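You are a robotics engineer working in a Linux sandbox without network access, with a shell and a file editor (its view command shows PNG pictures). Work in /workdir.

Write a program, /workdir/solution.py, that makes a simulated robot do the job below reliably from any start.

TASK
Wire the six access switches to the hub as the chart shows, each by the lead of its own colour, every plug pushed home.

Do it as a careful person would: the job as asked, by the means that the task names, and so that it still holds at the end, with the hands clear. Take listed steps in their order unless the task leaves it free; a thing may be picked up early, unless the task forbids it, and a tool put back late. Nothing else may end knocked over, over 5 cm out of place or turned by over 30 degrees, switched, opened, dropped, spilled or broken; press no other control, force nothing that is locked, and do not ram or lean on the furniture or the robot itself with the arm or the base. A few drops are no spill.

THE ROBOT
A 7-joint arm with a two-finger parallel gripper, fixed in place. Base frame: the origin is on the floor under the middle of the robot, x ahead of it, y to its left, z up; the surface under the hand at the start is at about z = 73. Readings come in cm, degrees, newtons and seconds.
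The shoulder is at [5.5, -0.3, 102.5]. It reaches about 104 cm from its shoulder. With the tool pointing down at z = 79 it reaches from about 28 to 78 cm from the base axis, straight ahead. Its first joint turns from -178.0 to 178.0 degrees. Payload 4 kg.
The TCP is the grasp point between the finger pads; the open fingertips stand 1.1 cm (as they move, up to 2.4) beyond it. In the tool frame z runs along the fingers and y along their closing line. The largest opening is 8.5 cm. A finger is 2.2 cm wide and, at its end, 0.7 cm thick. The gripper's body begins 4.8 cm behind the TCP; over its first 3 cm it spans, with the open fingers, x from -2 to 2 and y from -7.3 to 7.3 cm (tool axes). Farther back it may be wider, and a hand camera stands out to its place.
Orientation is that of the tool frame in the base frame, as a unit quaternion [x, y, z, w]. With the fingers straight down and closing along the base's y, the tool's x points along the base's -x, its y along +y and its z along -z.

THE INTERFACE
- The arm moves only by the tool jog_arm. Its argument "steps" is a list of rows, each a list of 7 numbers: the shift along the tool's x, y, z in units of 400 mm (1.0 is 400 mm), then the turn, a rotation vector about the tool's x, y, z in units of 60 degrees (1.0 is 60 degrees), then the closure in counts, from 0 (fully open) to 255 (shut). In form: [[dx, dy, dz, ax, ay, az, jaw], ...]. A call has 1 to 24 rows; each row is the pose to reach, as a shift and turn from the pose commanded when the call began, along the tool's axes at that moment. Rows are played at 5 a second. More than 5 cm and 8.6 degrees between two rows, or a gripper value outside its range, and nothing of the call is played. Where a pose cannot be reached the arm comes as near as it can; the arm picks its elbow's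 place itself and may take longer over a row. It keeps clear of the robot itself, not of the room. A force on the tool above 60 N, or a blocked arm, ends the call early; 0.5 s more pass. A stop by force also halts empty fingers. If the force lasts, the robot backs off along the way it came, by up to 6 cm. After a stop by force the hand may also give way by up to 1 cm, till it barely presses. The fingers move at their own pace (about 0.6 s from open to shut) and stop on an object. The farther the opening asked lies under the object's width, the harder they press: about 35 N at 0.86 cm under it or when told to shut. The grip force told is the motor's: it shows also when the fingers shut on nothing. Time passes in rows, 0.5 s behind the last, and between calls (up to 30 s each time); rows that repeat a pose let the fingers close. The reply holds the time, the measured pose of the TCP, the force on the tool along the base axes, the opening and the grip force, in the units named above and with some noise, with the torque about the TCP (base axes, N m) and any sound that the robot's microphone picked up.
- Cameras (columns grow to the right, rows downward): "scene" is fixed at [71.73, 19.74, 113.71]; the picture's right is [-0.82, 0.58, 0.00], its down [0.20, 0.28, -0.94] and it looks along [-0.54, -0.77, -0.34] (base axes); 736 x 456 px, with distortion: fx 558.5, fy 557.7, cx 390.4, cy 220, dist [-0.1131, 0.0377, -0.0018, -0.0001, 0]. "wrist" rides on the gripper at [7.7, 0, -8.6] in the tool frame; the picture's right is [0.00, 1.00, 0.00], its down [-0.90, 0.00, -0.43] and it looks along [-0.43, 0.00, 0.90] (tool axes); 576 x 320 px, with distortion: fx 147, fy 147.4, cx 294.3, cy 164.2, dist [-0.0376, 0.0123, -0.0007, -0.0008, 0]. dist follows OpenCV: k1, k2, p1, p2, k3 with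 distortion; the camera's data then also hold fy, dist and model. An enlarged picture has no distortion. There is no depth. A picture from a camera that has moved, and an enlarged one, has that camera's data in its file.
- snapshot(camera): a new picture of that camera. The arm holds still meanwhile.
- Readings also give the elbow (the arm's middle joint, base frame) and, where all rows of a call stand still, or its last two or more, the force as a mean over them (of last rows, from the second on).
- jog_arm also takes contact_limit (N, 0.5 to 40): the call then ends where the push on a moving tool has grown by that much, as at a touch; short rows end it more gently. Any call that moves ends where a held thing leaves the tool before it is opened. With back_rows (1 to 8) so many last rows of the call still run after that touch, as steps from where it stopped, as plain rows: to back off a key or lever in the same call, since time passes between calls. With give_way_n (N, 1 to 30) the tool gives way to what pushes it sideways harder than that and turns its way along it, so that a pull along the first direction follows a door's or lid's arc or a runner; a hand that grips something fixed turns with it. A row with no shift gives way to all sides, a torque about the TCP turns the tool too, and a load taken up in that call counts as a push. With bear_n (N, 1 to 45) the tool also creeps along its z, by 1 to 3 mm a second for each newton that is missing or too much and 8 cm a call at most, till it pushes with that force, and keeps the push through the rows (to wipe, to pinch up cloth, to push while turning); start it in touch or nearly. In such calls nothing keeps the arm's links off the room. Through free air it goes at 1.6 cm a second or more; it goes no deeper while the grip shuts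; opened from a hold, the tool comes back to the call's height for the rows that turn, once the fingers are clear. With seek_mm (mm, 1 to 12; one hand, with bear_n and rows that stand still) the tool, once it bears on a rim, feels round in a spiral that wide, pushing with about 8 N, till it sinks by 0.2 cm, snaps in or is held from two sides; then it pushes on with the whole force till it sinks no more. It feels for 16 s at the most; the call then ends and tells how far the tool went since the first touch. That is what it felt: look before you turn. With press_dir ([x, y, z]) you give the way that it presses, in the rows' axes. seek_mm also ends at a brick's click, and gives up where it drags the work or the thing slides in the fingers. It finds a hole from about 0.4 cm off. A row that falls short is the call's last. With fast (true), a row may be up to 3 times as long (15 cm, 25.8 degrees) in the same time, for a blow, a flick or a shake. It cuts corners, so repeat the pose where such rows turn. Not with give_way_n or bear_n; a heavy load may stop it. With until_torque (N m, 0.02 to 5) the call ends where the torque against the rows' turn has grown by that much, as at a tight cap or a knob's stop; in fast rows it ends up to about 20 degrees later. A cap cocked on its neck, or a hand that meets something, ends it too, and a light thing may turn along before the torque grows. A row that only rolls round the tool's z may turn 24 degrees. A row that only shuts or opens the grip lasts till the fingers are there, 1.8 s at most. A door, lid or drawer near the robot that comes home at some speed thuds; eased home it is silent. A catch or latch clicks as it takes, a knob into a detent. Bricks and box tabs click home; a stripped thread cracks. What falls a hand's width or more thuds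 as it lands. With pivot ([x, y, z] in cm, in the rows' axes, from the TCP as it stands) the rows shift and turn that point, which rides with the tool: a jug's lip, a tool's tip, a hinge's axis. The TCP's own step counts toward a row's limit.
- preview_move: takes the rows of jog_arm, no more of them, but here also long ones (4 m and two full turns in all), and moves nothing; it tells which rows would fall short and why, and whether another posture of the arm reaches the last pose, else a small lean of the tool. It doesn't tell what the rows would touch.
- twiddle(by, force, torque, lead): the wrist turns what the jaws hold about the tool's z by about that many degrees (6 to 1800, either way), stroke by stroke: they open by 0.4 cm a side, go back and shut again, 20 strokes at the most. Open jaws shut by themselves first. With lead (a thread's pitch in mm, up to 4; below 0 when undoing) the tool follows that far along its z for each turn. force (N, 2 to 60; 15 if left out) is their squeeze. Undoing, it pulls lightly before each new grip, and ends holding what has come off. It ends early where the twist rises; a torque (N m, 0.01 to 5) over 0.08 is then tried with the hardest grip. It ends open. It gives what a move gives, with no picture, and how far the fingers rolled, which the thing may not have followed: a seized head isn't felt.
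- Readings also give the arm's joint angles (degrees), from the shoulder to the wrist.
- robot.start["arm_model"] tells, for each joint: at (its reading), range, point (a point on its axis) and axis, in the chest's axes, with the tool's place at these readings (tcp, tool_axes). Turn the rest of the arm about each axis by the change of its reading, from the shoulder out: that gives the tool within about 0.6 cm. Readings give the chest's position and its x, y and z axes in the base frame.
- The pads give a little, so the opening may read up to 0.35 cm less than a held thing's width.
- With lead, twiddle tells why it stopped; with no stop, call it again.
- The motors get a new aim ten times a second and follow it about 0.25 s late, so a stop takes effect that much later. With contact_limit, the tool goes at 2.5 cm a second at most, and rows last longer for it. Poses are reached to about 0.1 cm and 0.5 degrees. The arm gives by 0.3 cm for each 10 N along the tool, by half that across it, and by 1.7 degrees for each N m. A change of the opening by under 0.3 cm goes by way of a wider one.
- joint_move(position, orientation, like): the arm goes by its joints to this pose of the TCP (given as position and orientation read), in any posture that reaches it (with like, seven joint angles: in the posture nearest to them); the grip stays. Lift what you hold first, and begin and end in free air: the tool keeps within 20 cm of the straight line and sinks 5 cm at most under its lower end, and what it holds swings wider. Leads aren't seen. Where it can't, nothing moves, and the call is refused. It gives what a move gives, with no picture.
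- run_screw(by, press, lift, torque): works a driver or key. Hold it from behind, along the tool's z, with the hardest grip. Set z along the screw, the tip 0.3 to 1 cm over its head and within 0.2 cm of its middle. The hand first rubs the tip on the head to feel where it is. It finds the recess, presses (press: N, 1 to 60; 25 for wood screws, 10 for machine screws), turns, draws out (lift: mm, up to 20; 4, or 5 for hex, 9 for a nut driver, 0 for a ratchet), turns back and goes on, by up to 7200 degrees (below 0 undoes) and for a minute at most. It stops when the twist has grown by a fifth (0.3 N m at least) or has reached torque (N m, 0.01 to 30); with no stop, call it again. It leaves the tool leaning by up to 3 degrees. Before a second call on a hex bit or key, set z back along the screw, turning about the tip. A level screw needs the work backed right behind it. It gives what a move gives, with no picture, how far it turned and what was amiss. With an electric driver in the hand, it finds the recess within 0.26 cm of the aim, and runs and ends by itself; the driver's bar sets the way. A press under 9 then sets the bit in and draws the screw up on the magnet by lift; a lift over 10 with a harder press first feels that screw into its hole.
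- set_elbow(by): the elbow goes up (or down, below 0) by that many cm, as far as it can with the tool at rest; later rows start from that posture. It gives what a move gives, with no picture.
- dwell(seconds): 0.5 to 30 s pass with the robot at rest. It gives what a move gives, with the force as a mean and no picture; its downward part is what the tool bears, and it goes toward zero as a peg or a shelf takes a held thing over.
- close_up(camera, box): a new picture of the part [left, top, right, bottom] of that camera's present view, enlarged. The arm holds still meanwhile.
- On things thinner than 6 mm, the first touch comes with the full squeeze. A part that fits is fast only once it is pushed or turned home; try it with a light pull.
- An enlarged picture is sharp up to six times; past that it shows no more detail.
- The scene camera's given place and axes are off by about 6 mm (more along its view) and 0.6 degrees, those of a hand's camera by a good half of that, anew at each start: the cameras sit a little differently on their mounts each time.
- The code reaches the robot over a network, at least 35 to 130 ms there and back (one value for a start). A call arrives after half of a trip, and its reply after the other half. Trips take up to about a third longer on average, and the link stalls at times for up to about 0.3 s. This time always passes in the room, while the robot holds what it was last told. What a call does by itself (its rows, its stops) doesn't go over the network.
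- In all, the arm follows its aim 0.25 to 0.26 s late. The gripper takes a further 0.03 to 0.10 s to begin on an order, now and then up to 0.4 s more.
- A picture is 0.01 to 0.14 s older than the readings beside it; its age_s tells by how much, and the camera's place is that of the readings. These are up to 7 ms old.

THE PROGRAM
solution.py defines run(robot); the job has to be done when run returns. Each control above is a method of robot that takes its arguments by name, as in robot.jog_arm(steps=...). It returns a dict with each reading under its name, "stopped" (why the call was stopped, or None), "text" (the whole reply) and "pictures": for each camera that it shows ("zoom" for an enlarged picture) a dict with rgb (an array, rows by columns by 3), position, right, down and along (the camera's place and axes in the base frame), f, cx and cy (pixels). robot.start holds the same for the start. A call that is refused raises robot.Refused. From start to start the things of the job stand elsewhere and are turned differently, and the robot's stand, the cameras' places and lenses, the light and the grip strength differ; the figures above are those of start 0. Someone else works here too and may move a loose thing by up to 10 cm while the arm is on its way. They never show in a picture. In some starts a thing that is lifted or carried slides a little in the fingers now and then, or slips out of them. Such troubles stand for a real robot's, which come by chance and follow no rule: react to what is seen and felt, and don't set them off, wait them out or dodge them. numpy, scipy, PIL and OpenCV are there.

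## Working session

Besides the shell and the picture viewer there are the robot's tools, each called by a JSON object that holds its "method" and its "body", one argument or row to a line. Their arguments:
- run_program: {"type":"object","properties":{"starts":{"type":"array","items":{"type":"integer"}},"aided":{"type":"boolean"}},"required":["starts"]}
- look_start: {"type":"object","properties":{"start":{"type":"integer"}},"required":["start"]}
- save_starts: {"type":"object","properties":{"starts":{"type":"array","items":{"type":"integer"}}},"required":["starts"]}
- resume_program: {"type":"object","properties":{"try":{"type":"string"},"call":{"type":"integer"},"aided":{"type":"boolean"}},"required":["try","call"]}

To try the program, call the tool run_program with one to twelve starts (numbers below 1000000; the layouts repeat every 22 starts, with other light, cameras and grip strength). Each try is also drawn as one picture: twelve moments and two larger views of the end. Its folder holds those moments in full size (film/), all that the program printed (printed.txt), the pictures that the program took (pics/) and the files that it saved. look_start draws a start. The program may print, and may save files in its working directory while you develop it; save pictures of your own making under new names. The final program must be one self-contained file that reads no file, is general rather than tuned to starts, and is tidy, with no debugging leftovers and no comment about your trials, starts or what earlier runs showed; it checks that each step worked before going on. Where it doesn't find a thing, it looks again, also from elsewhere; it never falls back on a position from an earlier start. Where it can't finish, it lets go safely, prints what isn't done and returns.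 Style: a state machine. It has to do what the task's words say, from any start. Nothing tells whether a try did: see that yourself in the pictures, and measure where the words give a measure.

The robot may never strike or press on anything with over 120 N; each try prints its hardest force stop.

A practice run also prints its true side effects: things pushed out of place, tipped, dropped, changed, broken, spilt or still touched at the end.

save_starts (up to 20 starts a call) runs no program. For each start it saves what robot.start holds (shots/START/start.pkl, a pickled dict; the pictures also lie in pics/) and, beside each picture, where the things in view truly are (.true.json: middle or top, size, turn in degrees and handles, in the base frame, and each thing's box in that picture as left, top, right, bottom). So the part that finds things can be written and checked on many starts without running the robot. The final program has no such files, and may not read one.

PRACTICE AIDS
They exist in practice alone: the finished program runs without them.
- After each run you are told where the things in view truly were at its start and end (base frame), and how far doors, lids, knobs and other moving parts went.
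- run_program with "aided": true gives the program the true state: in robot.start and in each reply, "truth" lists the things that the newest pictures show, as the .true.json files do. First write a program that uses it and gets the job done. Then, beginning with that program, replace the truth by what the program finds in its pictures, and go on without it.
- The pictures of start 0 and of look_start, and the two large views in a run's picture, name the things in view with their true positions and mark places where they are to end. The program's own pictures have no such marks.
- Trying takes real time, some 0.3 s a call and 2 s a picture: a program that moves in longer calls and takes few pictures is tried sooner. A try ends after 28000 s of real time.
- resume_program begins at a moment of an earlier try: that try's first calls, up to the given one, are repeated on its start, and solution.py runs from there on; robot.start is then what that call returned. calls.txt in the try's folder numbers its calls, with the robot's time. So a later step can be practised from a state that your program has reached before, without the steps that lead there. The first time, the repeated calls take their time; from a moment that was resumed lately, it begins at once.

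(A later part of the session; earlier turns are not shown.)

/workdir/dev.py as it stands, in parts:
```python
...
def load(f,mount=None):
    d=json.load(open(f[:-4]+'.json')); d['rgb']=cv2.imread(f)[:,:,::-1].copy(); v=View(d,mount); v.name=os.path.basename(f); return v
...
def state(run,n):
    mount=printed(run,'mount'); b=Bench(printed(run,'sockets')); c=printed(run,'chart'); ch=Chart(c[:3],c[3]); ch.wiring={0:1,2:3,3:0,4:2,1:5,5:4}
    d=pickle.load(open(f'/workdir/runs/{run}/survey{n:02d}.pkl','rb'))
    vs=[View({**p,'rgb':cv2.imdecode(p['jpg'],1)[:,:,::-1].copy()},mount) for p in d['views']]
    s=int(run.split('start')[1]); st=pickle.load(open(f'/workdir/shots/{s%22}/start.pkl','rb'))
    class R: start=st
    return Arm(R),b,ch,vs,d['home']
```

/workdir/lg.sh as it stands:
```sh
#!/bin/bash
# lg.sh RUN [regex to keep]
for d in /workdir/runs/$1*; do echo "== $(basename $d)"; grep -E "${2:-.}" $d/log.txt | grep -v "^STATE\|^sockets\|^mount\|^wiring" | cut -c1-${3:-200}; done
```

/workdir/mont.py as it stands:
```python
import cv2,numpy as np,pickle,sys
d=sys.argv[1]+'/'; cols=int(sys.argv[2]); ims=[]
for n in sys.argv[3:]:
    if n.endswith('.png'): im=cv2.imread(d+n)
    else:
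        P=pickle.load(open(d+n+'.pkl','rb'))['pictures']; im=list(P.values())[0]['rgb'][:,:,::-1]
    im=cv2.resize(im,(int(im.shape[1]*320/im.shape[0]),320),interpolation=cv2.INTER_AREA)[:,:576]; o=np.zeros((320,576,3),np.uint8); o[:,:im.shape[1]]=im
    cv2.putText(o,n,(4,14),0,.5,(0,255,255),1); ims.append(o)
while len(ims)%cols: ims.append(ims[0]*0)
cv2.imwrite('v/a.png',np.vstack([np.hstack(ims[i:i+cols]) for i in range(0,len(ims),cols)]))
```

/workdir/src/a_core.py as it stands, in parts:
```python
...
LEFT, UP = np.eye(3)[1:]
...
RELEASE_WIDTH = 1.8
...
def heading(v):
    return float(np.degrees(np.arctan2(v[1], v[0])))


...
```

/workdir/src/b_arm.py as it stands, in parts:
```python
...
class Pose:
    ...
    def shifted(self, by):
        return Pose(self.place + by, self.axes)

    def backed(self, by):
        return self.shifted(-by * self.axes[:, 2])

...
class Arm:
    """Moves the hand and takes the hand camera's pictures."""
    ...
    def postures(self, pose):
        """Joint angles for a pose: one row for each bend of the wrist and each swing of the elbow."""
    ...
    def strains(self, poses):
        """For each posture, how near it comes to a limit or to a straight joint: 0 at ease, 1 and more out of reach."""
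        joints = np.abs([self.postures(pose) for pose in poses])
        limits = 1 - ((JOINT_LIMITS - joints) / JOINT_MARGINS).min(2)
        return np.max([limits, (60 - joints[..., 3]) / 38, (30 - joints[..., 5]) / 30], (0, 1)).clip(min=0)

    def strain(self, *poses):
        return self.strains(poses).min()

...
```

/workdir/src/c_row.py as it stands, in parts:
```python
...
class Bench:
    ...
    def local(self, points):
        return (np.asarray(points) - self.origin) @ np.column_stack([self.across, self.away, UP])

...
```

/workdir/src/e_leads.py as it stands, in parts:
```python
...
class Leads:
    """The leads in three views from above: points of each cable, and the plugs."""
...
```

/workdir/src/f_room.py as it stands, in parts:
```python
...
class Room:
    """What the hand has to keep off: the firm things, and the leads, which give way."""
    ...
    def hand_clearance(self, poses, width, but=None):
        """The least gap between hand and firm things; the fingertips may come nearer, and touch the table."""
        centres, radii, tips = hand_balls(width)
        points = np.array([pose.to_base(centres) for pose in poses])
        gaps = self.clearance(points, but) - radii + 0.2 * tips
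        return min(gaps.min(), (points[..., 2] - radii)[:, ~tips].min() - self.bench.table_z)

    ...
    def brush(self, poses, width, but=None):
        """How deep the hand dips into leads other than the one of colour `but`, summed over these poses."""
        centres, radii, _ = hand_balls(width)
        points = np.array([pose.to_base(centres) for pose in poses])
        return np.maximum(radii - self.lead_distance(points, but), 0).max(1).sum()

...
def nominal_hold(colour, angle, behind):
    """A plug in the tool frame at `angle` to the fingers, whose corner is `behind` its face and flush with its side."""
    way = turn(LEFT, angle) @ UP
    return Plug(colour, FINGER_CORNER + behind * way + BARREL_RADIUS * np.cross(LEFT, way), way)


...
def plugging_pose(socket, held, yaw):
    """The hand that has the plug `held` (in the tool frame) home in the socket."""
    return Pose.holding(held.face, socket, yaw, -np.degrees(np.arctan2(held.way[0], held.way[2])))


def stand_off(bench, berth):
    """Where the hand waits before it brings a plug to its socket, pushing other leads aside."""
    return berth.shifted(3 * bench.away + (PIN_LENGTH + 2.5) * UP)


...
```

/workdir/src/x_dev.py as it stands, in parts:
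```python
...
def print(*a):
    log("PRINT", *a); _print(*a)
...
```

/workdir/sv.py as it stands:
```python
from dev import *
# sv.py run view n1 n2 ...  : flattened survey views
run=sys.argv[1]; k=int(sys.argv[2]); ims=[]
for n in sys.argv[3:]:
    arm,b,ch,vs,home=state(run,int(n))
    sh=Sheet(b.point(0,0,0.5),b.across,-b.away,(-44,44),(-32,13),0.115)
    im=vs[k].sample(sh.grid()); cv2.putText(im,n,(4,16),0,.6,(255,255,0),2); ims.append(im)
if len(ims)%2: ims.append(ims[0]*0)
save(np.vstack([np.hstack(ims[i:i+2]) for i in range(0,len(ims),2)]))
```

View /workdir/v/a.png

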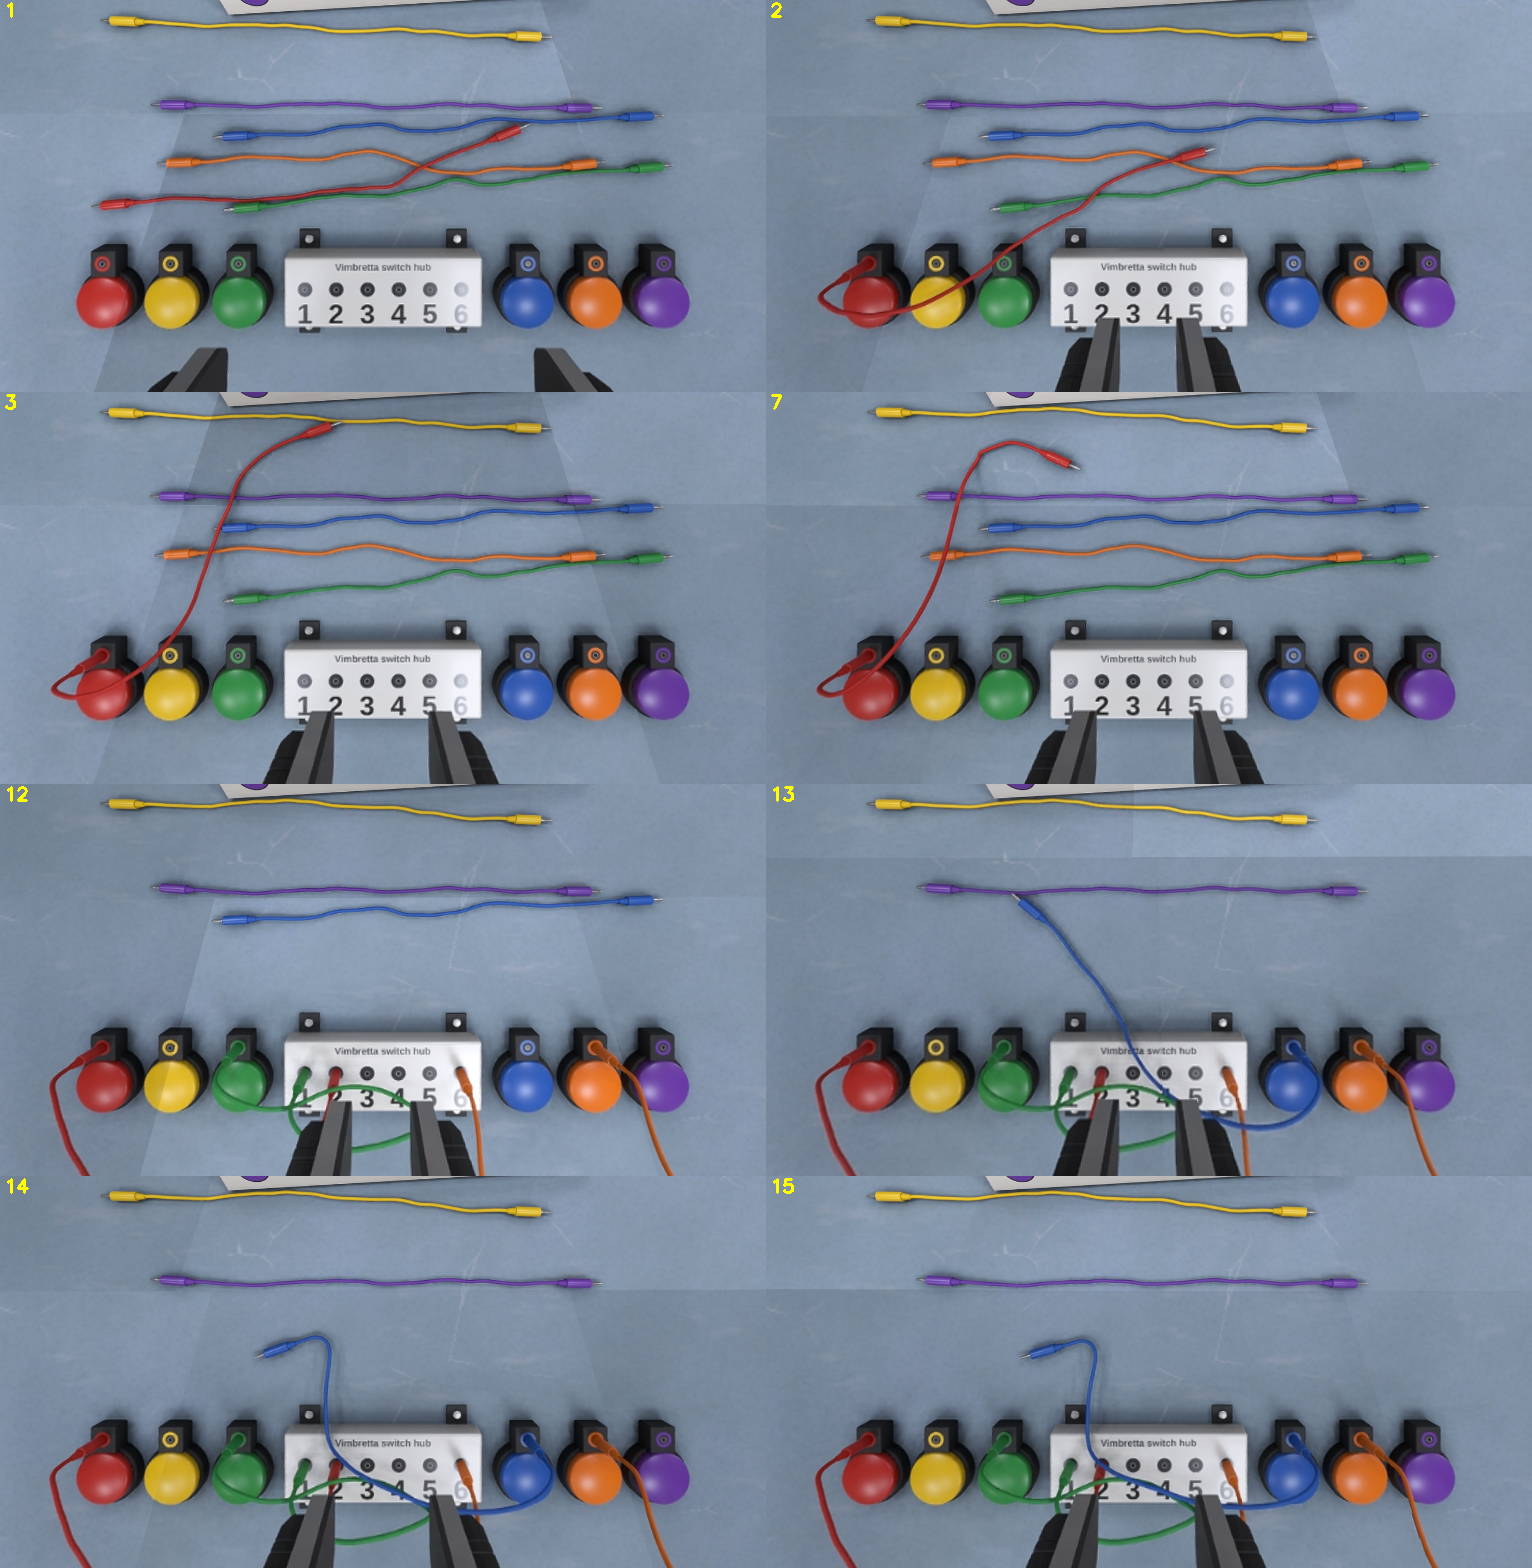

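```bash
cd /workdir && awk '/^survey 13/,/^survey 16/' runs/015_start7/log.txt | cut -c1-200; awk '/^survey 19/,/^survey 20/' runs/015_start7/log.txt | cut -c1-200
```

```text
survey 13
STATE CHOOSE t=833.1 real=797
  rank blue 10.5 {3}
  move blue 0.0 PICK (array([-13.6,  17.7,   0.5]), 140, 0) (1.7, 0.51)
  rank purple 21.0 set()
  rank yellow 22.4 set()
chosen PICK blue [-12.2  16.6   2.4] to 2 cost 0.51
STATE PICK t=833.1 real=797
look 8 2 [-93.  65. -29.  68. -31.  51. 106.]
refit [-0.06 -0.04  0.01] z 0.56 pitch 1.0 yaw 0.2 fit 0.94
regrasp (np.float64(0.74), np.float64(2.0))
down [0.09 0.09 0.05] w 2.03 2.0 [ 0.9 -0.1  1.5] False
hold tip [ 0.06 -0.37  0.07] tilt [-0.1  0.1] fit 0.73 w 1.09
STATE CARRY t=856.5 real=808
berth lean 90 [-94.  64. -34.  84. -36.  35. 114.] [-41.  46.   2.  98.  52.  52.  48.]
STATE INSERT t=865.6 real=819
hold tip [-0.15  0.39  0.08] tilt [0.4 1.6] fit 0.77 w 1.09
PRINT blue lead: the plug did not go in
STATE PUT_DOWN t=865.6 real=820
lay (array([-10. ,  11.9,   2.4]), -180)
STATE SURVEY t=879.1 real=835
survey 14
STATE CHOOSE t=901.4 real=849
  rank blue 11.5 set()
  move blue 0.0 PICK (array([-12.2,  12.1,   0.5]), -161, 0) (3.6, 1.28)
  rank purple 21.0 set()
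  rank yellow 22.4 set()
chosen PICK blue [-10.4  12.2   2.4] to 2 cost 1.28
STATE PICK t=901.4 real=849
look 11 2 [-81.  75. -13.  31. -32.  98. 117.]
refit [ 0.02 -0.05  0.04] z 0.59 pitch 2.2 yaw 0.5 fit 0.75
regrasp (np.float64(1.29), np.float64(3.6))
down [ 0.01 -0.18  0.02] w 3.56 3.6 [0.2 0.7 0.1] False
hold tip [ 0.23 -0.03 -0.03] tilt [-0.1 -1.8] fit 1.0 w 1.06
STATE CARRY t=922.9 real=860
berth lean 90 [-81.  71. -13.  53. -32.  82. 127.] [-34.  46.  14.  98.  43.  47.  56.]
STATE INSERT t=931.6 real=871
hold tip [-0.01  0.19  0.03] tilt [ 0.8 -1.5] fit 0.91 w 1.06
PRINT blue lead: the plug did not go in
STATE PUT_DOWN t=931.6 real=872
lay (array([-10. ,  11.9,   2.4]), -180)
STATE SURVEY t=944.7 real=887
survey 15
STATE CHOOSE t=966.7 real=901
  rank blue 12.6 set()
  move blue 1.5 PICK (array([-12.1,  11.9,   0.5]), -164, 0) (3.0, 1.16)
  move blue 4.0 PICK (array([-12.1,  11.9,   0.5]), -164, 0) (2.3, 0.0)
  rank purple 21.0 set()
  rank yellow 22.3 set()
chosen PICK blue [-10.3  12.2   2.4] to 2 cost 1.16
STATE PICK t=966.7 real=901
look 11 2 [-81.  75. -13.  29. -28. 105. 122.]
refit [ 0.02 -0.01 -0.05] z 0.5 pitch 2.1 yaw 0.5 fit 1.0
regrasp (np.float64(1.22), np.float64(3.0))
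down [ 0.06 -0.11  0.03] w 3.02 3.0 [0.  0.2 0.5] False
hold tip [0.64 0.91 0.2 ] tilt [12.   2.5] fit 0.86 w 1.12
STATE CARRY t=986.4 real=913
berth lean -90 [-79.  77. -14.  39. -27.  94. 127.] [-92.  70. -10.  49. -28.  98. -44.]
STATE INSERT t=1001.5 real=931
hold tip [-0.09 -0.04 -0.12] tilt [-2.6  1.5] fit 0.91 w 1.08
dab 0 0 0.76 [ 0.02 -0.04] [-0.35  0.47  2.4 ]
push 0.21 [0.04 0.04] [-1.55  1.69 10.31] 
push -0.23 [0.03 0.03] [-3.68  3.29 18.52] heard: snap
STATE RELEASE t=1010.6 real=950
released [ 0.   0.7 -1.4] None
STATE SURVEY t=1015.5 real=962
survey 16
survey 19
STATE CHOOSE t=1239.0 real=1189
  rank yellow 11.2 set()
  move yellow 0.0 PICK (array([ 6.8, 24.5,  0.5]), 38, 0) (2.5, 0.0)
chosen PICK yellow [ 5.3 23.4  2.4] to 3 cost 0.0
STATE PICK t=1239.0 real=1189
look 8 2 [ -59.   60.  -26.   77.   95.   53. -115.]
refit [-0.    0.01  0.03] z 0.58 pitch 0.7 yaw -0.2 fit 0.94
regrasp (np.float64(0.0), np.float64(2.5))
down [-0.05 -0.15  0.03] w 2.46 2.5 [0.  0.2 1.7] False
hold tip [-0.15 -0.14 -0.03] tilt [-0.6 -0.1] fit 0.91 w 1.07
STATE CARRY t=1265.6 real=1201
berth lean -90 [ -66.   62.  -23.   82.  105.   47. -123.] [-91.  65. -10.  52. -21.  90. -45.]
STATE INSERT t=1277.5 real=1215
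hold tip [ 0.17 -0.16 -0.03] tilt [ 1.7 -0.3] fit 0.82 w 1.07
PRINT yellow lead: the plug did not go in
STATE PUT_DOWN t=1277.5 real=1216
lay (array([ 1.2, 14. ,  2.8]), 0)
STATE SURVEY t=1290.5 real=1231
survey 20
```

```bash
cd /workdir && python3 sv.py 015_start7 1 16 17 18 19 20 41; cp v/a.png v/b.png; python3 mont.py runs/015_start7 3 f12_released.png f15_released.png f16_released.png f17_released.png f18_released.png f19_laid.png f21_laid.png f30_laid.png f40_laid.png
```

```text
(no output)
```

View /workdir/v/b.png

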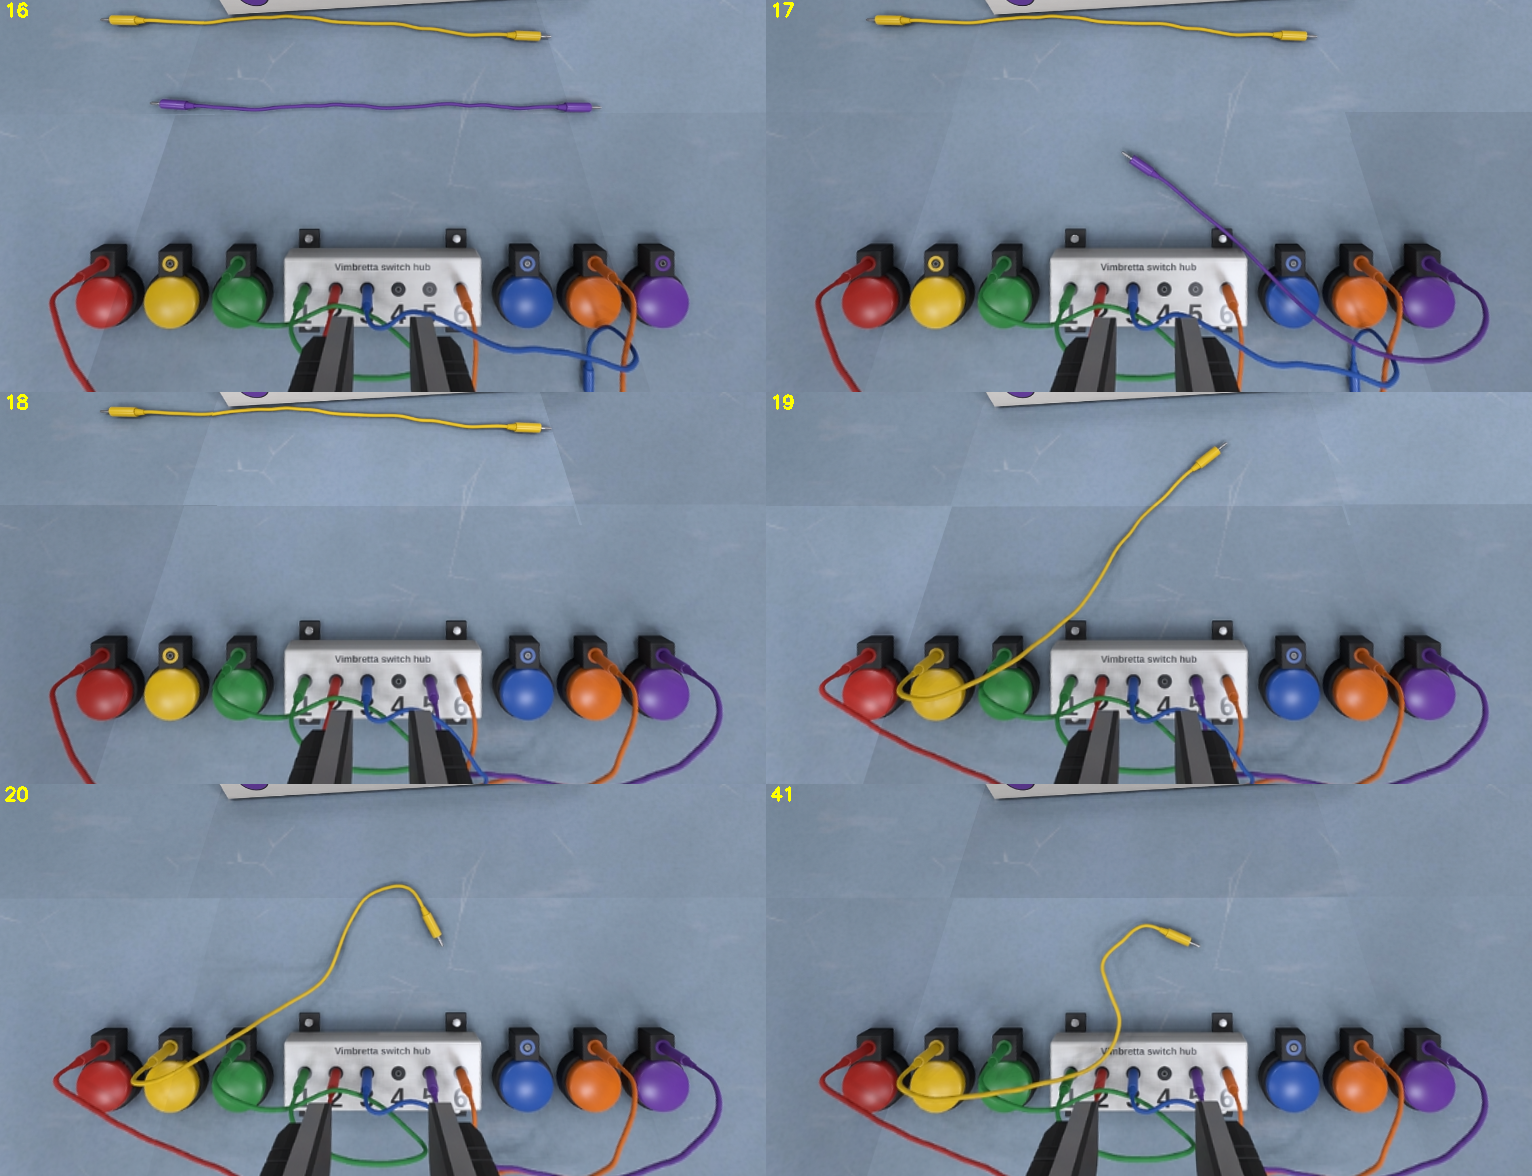

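View /workdir/v/a.png

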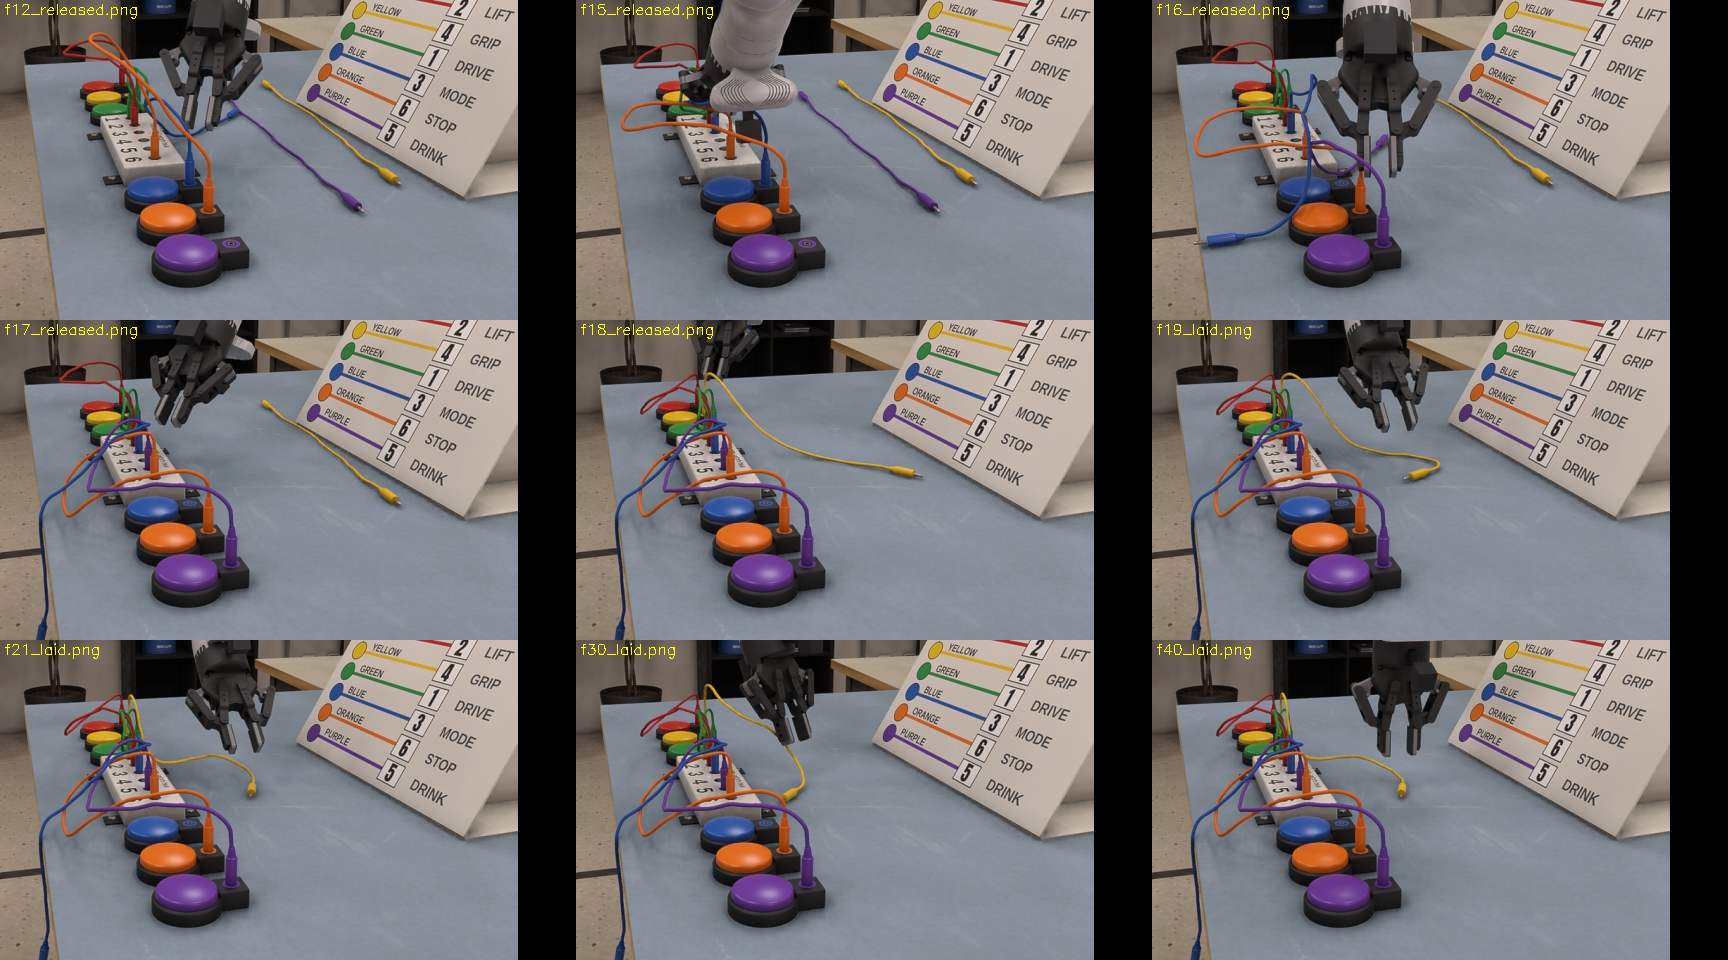

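```bash
cd /workdir && ./lg.sh 015 "chosen|berth|PRINT" 130; cat t12.py
```

```text
== 015_start0
chosen PICK blue [36.1  8.7  2.4] to 10 cost 0.0
berth lean 45 [ -76.   64.    7.   70.   68.   38. -112.] [-69.  65. -12.  55.  46.  86.  49.]
chosen PICK blue [-5.  14.4  2.4] to 2 cost 1.02
berth lean 15 [-116.   70.  -45.   97.  -35.   27.  123.] [-58.  58.   1.  61.  14.  90.  25.]
PRINT blue lead: the plug did not go in
chosen PINCH blue [-5.7 13.4  2.6] to None cost 0.42
chosen PICK blue [-14.4  15.6   2.8] to None cost 0.0
chosen PICK blue [-8.4 13.9  2.4] to 2 cost 1.26
berth lean 15 [-103.   72.  -38.   74.  -21.   60.  120.] [-58.  59.   0.  60.  15.  91.  25.]
chosen PICK orange [15.9  7.3  2.4] to 7 cost 0.14
berth lean 45 [ -41.   59.   33.   97.   53.   27. -126.] [-71.  68.   1.  44.  36.  84.  62.]
chosen PICK orange [-11.3   6.2   2.5] to 5 cost 1.4
berth lean 45 [-99.  62. -36.  84.  -9.  60. 120.] [-57.  60.   1.  66.  36.  83.  43.]
chosen PICK green [-16.9  12.    2.4] to 9 cost 0.0
berth lean 30 [-94.  65. -36.  83. -20.  54. 120.] [-40.  63.   0.  56.  16.  97.  22.]
chosen PICK green [17.8 12.8  2.4] to 0 cost 0.0
berth lean 15 [ -90.   65.  -44.   96.  115.   70. -131.] [-51.  63.   1.  56.  13.  98.  19.]
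chosen PICK red [-25.8  17.3   2.4] to 6 cost 0.0
berth lean 45 [-70.  65. -14.  70. -38.  68. 128.] [-19.  66.  12.  51.   7. 100.  26.]
chosen PICK red [ 2.5 13.8  2.4] to 1 cost 0.0
berth lean 0 [-44.  53.   4. 102. -95. -44.  34.] [-55.  67.  11.  47.   1. 105.  18.]
chosen PICK yellow [-22.2  25.3   2.8] to None cost 2.36
PRINT yellow lead: there is no room for the fingers
chosen PICK yellow [-22.2  25.3   2.8] to None cost 2.55
PRINT yellow lead: there is no room for the fingers
chosen PICK purple [-27.6  23.2   2.4] to 4 cost 0.14
berth lean 30 [-64.  74. -12.  45. -36.  82. 120.] [-54.  62.  12.  58.  18.  88.  42.]
chosen PICK purple [19.9 23.6  2.4] to 11 cost 0.0
berth lean 60 [ -76.   63.   27.   78. -103.   49.  118.] [-67.  66.  22.  53.  23.  64.  81.]
chosen PINCH yellow [-17.5  25.5   2.6] to None cost 0.66
chosen PICK yellow [-20.5  13.9   2.4] to 8 cost 0.0
berth lean 30 [-76.  65. -14.  69. -33.  74. 132.] [-30.  65.  11.  52.   4. 100.  22.]
chosen PICK yellow [ 7.1 20.9  2.4] to 3 cost 0.0
berth lean 15 [ -81.   66.  -45.   95.  117.   67. -127.] [-60.  66.   1.  49.  18. 101.  28.]
PRINT 12 home
== 015_start6
chosen PICK green [-27.    6.4   2.4] to 9 cost 0.45
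berth lean 15 [-68.  66. -48. 103.   3.  54. 120.] [-11.  53.  -0.  81.  16.  82.  18.]
chosen PICK green [14.3  8.4  2.4] to 0 cost 0.0
berth lean -15 [ -73.   68.  -56.  117.  130.   78. -132.] [-40.  59. -24.  70.  24.  95.  -2.]
chosen PICK red [-20.5  15.6   2.4] to 6 cost 0.52
berth lean 15 [-54.  68. -36.  74.  -6.  75. 129.] [ 5. 53.  0. 82.  6. 85.  8.]
chosen PINCH red [-4.9  9.5  2.6] to None cost 1.1
chosen PICK red [-0.3 11.2  2.7] to 1 cost 0.0
berth lean 0 [ 18.  58.  44. 126. 138.  18. 150.] [-20.  56.  13.  73.   8.  86.  28.]
chosen PICK orange [12.4 11.3  2.4] to 7 cost 0.0
berth lean 45 [-24.  53.   4. 104. -88. -41.  31.] [-34.  62.  11.  60.  32.  66.  69.]
chosen PICK orange [-10.1   9.2   2.4] to 5 cost 0.32
berth lean 15 [-76.  64. -36.  86. -10.  64. 127.] [-33.  61.   1.  61.  28.  87.  40.]
chosen PICK blue [33.5 12.   2.4] to 10 cost 0.0
berth lean 30 [ -40.   63.    9.   73.   71.   31. -112.] [-39.  63. -10.  57.  44.  84.  49.]
chosen PICK blue [-8.4 17.3  2.4] to 2 cost 0.07
berth lean 0 [-78.  58. -36. 109. -56.  25. 139.] [-24.  56.  12.  71.  10.  85.  31.]
chosen PICK purple [30.7 20.   2.4] to 11 cost 0.0
PRINT purple lead: the plug is not where it was seen
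chosen PICK yellow [-27.8  25.2   2.4] to 8 cost 0.0
berth lean 15 [-32.  68. -14.  61. -29.  81. 132.] [ 4. 53. 13. 83.  4. 83. 21.]
chosen PICK yellow [ 4.3 24.8  2.4] to 3 cost 0.0
berth lean 0 [ -52.   60.  -40.  110.  134.   55. -133.] [-37.  60. -11.  62.  27.  93.  22.]
chosen PICK purple [30.8 19.8  2.4] to 11 cost 0.0
berth lean 60 [ -44.   69.  -14.   60.   82.   50. -108.] [-49.  62. -10.  62.  56.  61.  74.]
chosen PICK purple [ 1.5 16.7  2.4] to 4 cost 0.0
PRINT purple lead: the plug is not where it was seen
chosen PICK purple [ 1.4 16.6  2.4] to 4 cost 0.0
PRINT purple lead: the plug is not where it was seen
chosen PICK purple [ 1.4 16.6  2.4] to 4 cost 0.0
berth lean 0 [-66.  65. -14.  69. -36.  70. 129.] [-30.  63.  13.  56.  12.  94.  36.]
PRINT 12 home
== 015_start7
chosen PICK red [-28.9   8.7   2.4] to 6 cost 0.0
berth lean 60 [-73.  65. -24.  74. -27.  65. 126.] [-20.  68.   1.  43.  21. 101.  33.]
chosen PICK red [ 5.  14.3  2.8] to None cost 2.36
chosen PINCH red [-11.9  25.9   2.6] to None cost 0.36
chosen PINCH red [-13.   25.4   2.6] to None cost 0.55
chosen PINCH red [-16.4  25.8   2.5] to None cost 0.74
chosen PINCH red [-13.5  23.3   2.6] to None cost 1.16
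chosen PICK red [-12.1  24.3   2.4] to 1 cost 1.99
berth lean -75 [ -28.   72.   12.   50.   42.   67. -111.] [-83.  64. -11.  53. -16.  93. -40.]
chosen PICK green [-13.7   8.4   2.4] to 9 cost 0.0
berth lean 60 [-79.  70. -14.  57. -28.  84. 132.] [-27.  62.  12.  61.  19.  85.  44.]
chosen PICK green [18.  10.5  2.2] to 0 cost 1.47
berth lean 15 [ -83.   69.  -41.   88.  114.   77. -134.] [-59.  65. -19.  49.  26. 100.  12.]
chosen PICK orange [20.8 13.1  2.4] to 7 cost 0.0
berth lean 60 [ -57.   64.   12.   70.   57.   44. -114.] [-68.  67.  -0.  48.  40.  76.  69.]
chosen PICK orange [-9.4 11.   2.4] to 5 cost 0.0
berth lean 45 [-87.  63. -14.  74. -40.  64. 128.] [-53.  64.  12.  54.  24.  85.  53.]
chosen PICK blue [27.5 18.6  2.4] to 10 cost 0.35
berth lean 60 [-64.  73.  10.  46.  49.  50. -96.] [-61.  63.   1.  57.  40.  75.  61.]
chosen PICK blue [-12.2  16.6   2.4] to 2 cost 0.51
berth lean 90 [-94.  64. -34.  84. -36.  35. 114.] [-41.  46.   2.  98.  52.  52.  48.]
PRINT blue lead: the plug did not go in
chosen PICK blue [-10.4  12.2   2.4] to 2 cost 1.28
berth lean 90 [-81.  71. -13.  53. -32.  82. 127.] [-34.  46.  14.  98.  43.  47.  56.]
PRINT blue lead: the plug did not go in
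chosen PICK blue [-10.3  12.2   2.4] to 2 cost 1.16
berth lean -90 [-79.  77. -14.  39. -27.  94. 127.] [-92.  70. -10.  49. -28.  98. -44.]
chosen PICK purple [20.4 19.6  2.4] to 11 cost 0.15
berth lean 75 [ -57.   74.   10.   43.   47.   59. -101.] [-74.  63.  -1.  56.  46.  60.  80.]
chosen PICK purple [ 0.5 12.1  2.5] to 4 cost 0.53
berth lean 45 [-92.  62. -13.  70. -38.  60. 119.] [-50.  64.  12.  55.  22.  86.  51.]
chosen PICK yellow [-28.   29.3   2.4] to 8 cost 1.46
berth lean 60 [-62.  72. -11.  50. -47.  58. 105.] [-22.  66.  12.  52.  17.  93.  41.]
chosen PICK yellow [ 5.3 23.4  2.4] to 3 cost 0.0
berth lean -90 [ -66.   62.  -23.   82.  105.   47. -123.] [-91.  65. -10.  52. -21.  90. -45.]
PRINT yellow lead: the plug did not go in
chosen PICK yellow [ 5.6 15.8  2.8] to None cost 0.36
chosen PICK yellow [ 2.3 15.7  2.4] to 3 cost 0.69
berth lean -90 [ -40.   70.   15.   54.   38.   71. -117.] [-92.  65. -11.  52. -20.  91. -46.]
PRINT yellow lead: the plug did not go in
chosen PICK yellow [ 1.5 15.3  2.4] to 3 cost 0.7
berth lean -90 [ -39.   71.   15.   52.   36.   73. -118.] [-92.  66. -11.  51. -20.  91. -46.]
PRINT yellow lead: the plug did not go in
chosen PINCH yellow [ 0.2 18.6  3. ] to None cost 0.5
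chosen PICK yellow [ 2.7 13.9  2.4] to 3 cost 0.83
berth lean -90 [ -41.   73.   14.   49.   34.   78. -119.] [-91.  65. -10.  52. -21.  90. -45.]
PRINT yellow lead: the plug did not go in
chosen PICK yellow [ 2.4 16.   2.4] to 3 cost 1.38
berth lean -90 [ -40.   72.   14.   49.   37.   75. -117.] [-90.  61.  -9.  57. -18.  85. -46.]
PRINT yellow lead: the plug did not go in
chosen PINCH yellow [-0.9 17.8  2.9] to None cost 0.38
chosen PICK yellow [ 2.4 13.6  2.4] to 3 cost 0.45
berth lean -90 [ -42.   75.   15.   42.   32.   84. -119.] [-92.  65. -12.  52. -19.  90. -46.]
PRINT yellow lead: the plug did not go in
chosen PINCH yellow [-1.8 17.2  3.4] to None cost 0.59
chosen PICK yellow [ 1.8 12.4  2.4] to 3 cost 0.88
PRINT yellow lead: something is in the fingers' way
chosen PINCH yellow [-1.7 16.   7.9] to None cost 1.59
chosen PICK yellow [4.9 9.4 2.8] to None cost 0.0
chosen PINCH yellow [-3.  15.7  2.7] to None cost 0.67
chosen PICK yellow [ 3.8 16.5  2.4] to 3 cost 0.64
berth lean -90 [ -41.   69.   14.   56.   41.   67. -116.] [-91.  65.  -9.  51. -21.  92. -45.]
PRINT yellow lead: the plug did not go in
chosen PINCH yellow [-4.2 14.8  3.2] to None cost 1.0
chosen PICK yellow [ 2.9 18.1  2.4] to 3 cost 0.8
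berth lean -90 [ -40.   72.   14.   50.   39.   70. -114.] [-91.  65.  -9.  53. -21.  90. -45.]
PRINT yellow lead: the plug did not go in
chosen PINCH yellow [-3.5 14.3  4.6] to None cost 0.92
chosen PINCH yellow [ 0.4 15.4  3.1] to None cost 0.53
chosen PINCH yellow [-3.4 13.   4.8] to None cost 1.13
chosen PICK yellow [ 0.9 12.8  2.4] to 3 cost 1.53
PRINT yellow lead: the fingers did not shut on the plug alone
chosen PICK yellow [ 7.1 13.7  2.8] to None cost 0.16
PRINT 11 home
from dev import *
for a in sys.argv[1:]:
    run,n=a.split(':'); n=int(n)
    arm,b,ch,vs,home=state(run,n); t=time.time(); L=Leads(vs,b,ch); room=Room(b,ch,set(home),L.points); print('==',a,'leads',round(time.time()-t,1),{COLOURS[k]:[COLOURS[o] for o in c] for k,c in enumerate(L.covered_by) if c})
    j=Job.__new__(Job); j.arm,j.bench,j.chart,j.leads,j.room,j.home=arm,b,ch,L,room,home; j.setbacks=Counter(); j.tried=[]
    t=time.time(); s=j.choose(); print(round(time.time()-t,1))
    if s in (State.PICK,State.PINCH):
        g=j.grasp.pose.shifted(8*UP)
        t=time.time(); q=arm.best_posture(g,j.grasp.pose)[0]; r=plan_route(arm,ch,g,q,89); print('route',round(time.time()-t,2),len(r),q.round())
        arm.pose,arm.joints=r[-1]
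        if j.socket is not None:
            t=time.time(); p=plan_plugging(arm,room,j.socket,j.grasp.held); so=stand_off(b,p); q=arm.best_posture(so,p)[0]; r=plan_route(arm,ch,so,q,88); print('berth',round(time.time()-t,2),round(wrap(p.yaw-heading(b.away))))
            for p,q in r: print('    ',b.local(p.place).round(),q.round(),round(wrap(p.yaw-heading(b.away))),round(angle_between(p.axes[:,2],-UP)))
        else:
            t=time.time(); p=plan_laying(arm,room,j.grasp.held,j.anchor(j.plug.colour)); print('lay',round(time.time()-t,1),p and (b.local(p.place),wrap(p.yaw-heading(b.across))))
```

```bash
cd /workdir && cat > t13.py <<'E'
from dev import *
for a in sys.argv[1:]:
    run,n,idx=a.split(':'); n=int(n); idx=int(idx)
    arm,b,ch,vs,home=state(run,n); L=Leads(vs,b,ch); room=Room(b,ch,set(home),L.points)
    print(a,'shoulder',b.local(arm.shoulder).round(1),home)
    col=[c for c in range(6) if ch.wiring[c]==idx or c+6==idx][0]
    for ang in (33,40,46):
      held=nominal_hold(col,ang,2.1)
      for lean in range(-90,91,15):
        pose=plugging_pose(b.sockets[idx],held,heading(b.away)+lean)
        sweep=[stand_off(b,pose),pose,pose.shifted(2*UP),pose.backed(2),pose.backed(5)]
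        q=arm.postures(pose)[arm.strains([pose]).argmin()]
        print(ang,lean,'firm %.2f %.2f'%(room.hand_clearance(sweep,RELEASE_WIDTH,idx),room.hand_clearance(sweep,1.1,idx)),'strain',np.round([arm.strain(p) for p in sweep],2),'brush %.1f'%room.brush(sweep,RELEASE_WIDTH,col),q.round())
E
python3 t13.py 015_start7:19:3
```

```text
015_start7:19:3 shoulder [-21.1 -45.8  29.5] {6: 0, 1: 0, 9: 3, 0: 3, 7: 1, 5: 1, 10: 4, 2: 4, 11: 5, 4: 5, 8: 2}
33 -90 firm 0.57 0.28 strain [0.04 0.   0.   0.   0.01] brush 1.0 [-68.  67.  44.  66. -57.  95. -19.]
33 -75 firm -0.12 -0.22 strain [0.36 0.1  0.11 0.19 0.34] brush 1.7 [-71.  67.  33.  56. -44.  96. -17.]
33 -60 firm -0.55 -0.42 strain [0.66 0.34 0.35 0.46 0.67] brush 2.0 [-70.  71.  32.  47. -38. 101. -10.]
33 -45 firm -0.43 -0.09 strain [0.94 0.52 0.53 0.67 0.96] brush 1.1 [-68.  73.  31.  40. -33. 105.  -2.]
33 -30 firm 0.19 0.52 strain [1.16 0.6  0.62 0.77 1.19] brush 0.2 [-64.  74.  31.  37. -27. 106.   8.]
33 -15 firm 0.53 0.86 strain [1.1  0.57 0.58 0.73 1.1 ] brush 0.1 [-58.  76.  42.  38. -29. 106.  23.]
33 0 firm 1.01 1.16 strain [0.85 0.43 0.44 0.56 0.81] brush 0.2 [-50.  76.  52.  44. -31. 102.  39.]
33 15 firm 0.53 0.86 strain [0.56 0.22 0.23 0.32 0.5 ] brush 0.1 [-42.  77.  63.  52. -35.  96.  56.]
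33 30 firm 0.19 0.52 strain [0.25 0.   0.   0.04 0.16] brush 0.2 [-34.  75.  63.  62. -32.  86.  69.]
33 45 firm -0.43 -0.09 strain [0. 0. 0. 0. 0.] brush 1.3 [-28.  73.  65.  72. -31.  74.  82.]
33 60 firm -0.55 -0.42 strain [0. 0. 0. 0. 0.] brush 1.9 [-21.  71.  66.  83. -32.  62.  96.]
33 75 firm -0.12 -0.22 strain [0. 0. 0. 0. 0.] brush 1.3 [-16.  70.  67.  94. -37.  49. 114.]
33 90 firm 0.57 0.28 strain [0. 0. 0. 0. 0.] brush 2.0 [-41.  46.  14. 104.  43.  35.  59.]
40 -90 firm 0.40 0.06 strain [0.21 0.   0.01 0.08 0.22] brush 1.6 [-80.  66.  22.  60. -44.  93. -27.]
40 -75 firm -0.47 -0.65 strain [0.64 0.35 0.35 0.47 0.69] brush 2.1 [-78.  71.  21.  47. -38. 102. -23.]
40 -60 firm -0.68 -0.65 strain [1.26 0.68 0.69 0.88 1.56] brush 1.7 [-79.  76.  10.  34. -24. 109. -20.]
40 -45 firm -0.45 -0.10 strain [1.83 1.05 1.14 1.6  1.84] brush 0.8 [-79.  81. -10.  22.  -1. 116. -17.]
40 -30 firm 0.10 0.45 strain [1.9  1.33 1.42 1.81 1.89] brush 0.3 [-73.  84.  -0.  15.  -2. 122.  -3.]
40 -15 firm 0.56 0.89 strain [1.88 1.22 1.31 1.79 1.87] brush 0.1 [-67.  82.  10.  18.  -3. 119.  11.]
40 0 firm 0.95 0.95 strain [1.78 0.83 0.9  1.16 1.78] brush 0.1 [-60.  79.  20.  28.  -4. 111.  25.]
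40 15 firm 0.56 0.89 strain [0.97 0.51 0.51 0.65 0.95] brush 0.0 [-44.  81.  61.  41. -31. 105.  51.]
40 30 firm 0.10 0.45 strain [0.48 0.16 0.17 0.26 0.43] brush 0.1 [-36.  79.  62.  54. -27.  92.  64.]
40 45 firm -0.45 -0.10 strain [0.07 0.   0.   0.   0.  ] brush 0.9 [-27.  76.  63.  67. -25.  78.  76.]
40 60 firm -0.68 -0.65 strain [0. 0. 0. 0. 0.] brush 1.7 [-20.  74.  64.  80. -25.  63.  88.]
40 75 firm -0.47 -0.65 strain [0. 0. 0. 0. 0.] brush 0.9 [-13.  72.  65.  92. -28.  48. 103.]
40 90 firm 0.40 0.06 strain [0. 0. 0. 0. 0.] brush 1.5 [-29.  51.  26. 104.  39.  33.  57.]
46 -90 firm 0.12 0.02 strain [0.37 0.16 0.16 0.26 0.43] brush 2.6 [-87.  70.  11.  54. -38.  96. -31.]
46 -75 firm -0.89 -0.89 strain [0.95 0.59 0.59 0.76 1.18] brush 2.4 [-87.  76.  -0.  37. -24. 106. -32.]
46 -60 firm -0.75 -0.75 strain [1.85 1.24 1.3  1.8  1.88] brush 1.6 [-85.  85. -20.  17.  -1. 120. -30.]
46 -45 firm -0.44 -0.09 strain [2.02 1.89 1.96 1.94 2.02] brush 0.7 [-77.  92.  60.   0. -72. 133. -17.]
46 -30 firm 0.09 0.44 strain [2.1  1.96 2.03 2.01 2.09] brush 0.1 [-73.  92.  60.   0. -62. 134.  -3.]
46 -15 firm 0.62 0.78 strain [2.08 1.93 2.01 1.99 2.06] brush 0.1 [ -68.   92.   60.    0.  128. -134. -169.]
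46 0 firm 0.78 0.78 strain [1.97 1.82 1.89 1.88 1.96] brush 0.0 [ -63.   92.   40.    0.  157. -131. -156.]
46 15 firm 0.62 0.78 strain [1.77 0.82 0.86 1.12 1.78] brush 0.0 [-51.  82.  40.  29. -12. 111.  41.]
46 30 firm 0.09 0.44 strain [0.72 0.36 0.35 0.48 0.7 ] brush 0.0 [-37.  82.  61.  46. -23.  98.  60.]
46 45 firm -0.44 -0.09 strain [0.21 0.   0.   0.02 0.15] brush 0.6 [-27.  79.  62.  62. -20.  82.  71.]
46 60 firm -0.75 -0.75 strain [0. 0. 0. 0. 0.] brush 1.7 [-19.  77.  63.  77. -19.  65.  82.]
46 75 firm -0.52 -0.75 strain [0. 0. 0. 0. 0.] brush 1.2 [-12.  75.  64.  91. -21.  48.  94.]
46 90 firm 0.36 0.02 strain [0. 0. 0. 0. 0.] brush 1.4 [-20.  58.  36. 104.  33.  31.  58.]
```

```bash
cd /workdir && cat > t14.py <<'E'
from dev import *
import json
for s in range(22):
    st=pickle.load(open(f'shots/{s}/start.pkl','rb'))
    class R: start=st
    arm=Arm(R)
    T=[json.load(open(f)) for f in glob.glob(f'shots/{s}/pics/*.true.json')]
    if s==0: print(str(T[0])[:1500])
    print(s,arm.shoulder.round(1))
E
python3 t14.py | head -5
```

```text
{'time_s': 0.0, 'things': [{'name': 'red lead', 'centre': [34.8, -52.7, 73.3], 'corners': [[50.0, -38.1, 73.5], [50.0, -38.1, 73.5], [19.7, -67.2, 73.5], [19.7, -67.2, 73.5]], 'top_z': 73.6, 'box': [177, 85, 300, 195]}, {'name': 'red plug', 'centre': [51.7, -36.5, 73.5], 'size': [1.1, 1.1, 5.1], 'yaw': 94.0, 'tilt': 90, 'foot_top_z': [73.0, 74.1], 'box': [300, 193, 311, 203]}, {'name': 'red plug', 'centre': [18.0, -68.9, 73.5], 'size': [1.1, 1.1, 5.1], 'yaw': 115.0, 'tilt': 90, 'foot_top_z': [73.0, 74.1], 'box': [156, 68, 178, 88]}, {'name': 'yellow lead', 'centre': [37.9, -63.2, 73.3], 'corners': [[51.9, -47.6, 73.5], [51.9, -47.6, 73.5], [23.8, -78.8, 73.5], [23.8, -78.8, 73.5]], 'top_z': 73.6, 'box': [136, 104, 271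, 199]}, {'name': 'yellow plug', 'centre': [53.5, -45.8, 73.5], 'size': [1.1, 1.1, 5.1], 'yaw': -42.0, 'tilt': 90, 'foot_top_z': [72.9, 74.2], 'box': [270, 198, 283, 207]}, {'name': 'yellow plug', 'centre': [22.1, -80.4, 73.5], 'size': [1.1, 1.1, 5.1], 'yaw': 135.0, 'tilt': 90, 'foot_top_z': [72.9, 74.2], 'box': [113, 88, 138, 107]}, {'name': 'green lead', 'centre': [25.3, -55.2, 73.3], 'corners': [[40.0, -40.5, 73.5], [40.0, -40.5, 73.5], [12.6, -71.8, 73.5], [12.6, -71.8, 73.5]], 'top_z': 73.6, 'box': [143, 46, 293, 165]}, {'name': 'green plug', 'centre': [42.0, -39.2, 73.5], 'size': [1.1, 1.1, 5.1], 'yaw': -53.0, 'tilt': 90, 'foot_top_z': [73.0, 74.1], 'box': [292, 164, 302, 178]}, {'name': 'green plug', 'centre': [11.2, -73.7, 73.5], 'size': [1.1, 1.1, 5.1], 
0 [  6.   -0.  102.5]
1 [  6.    0.  102.5]
2 [  6.    0.  102.5]
3 [  6.    0.  102.5]
```

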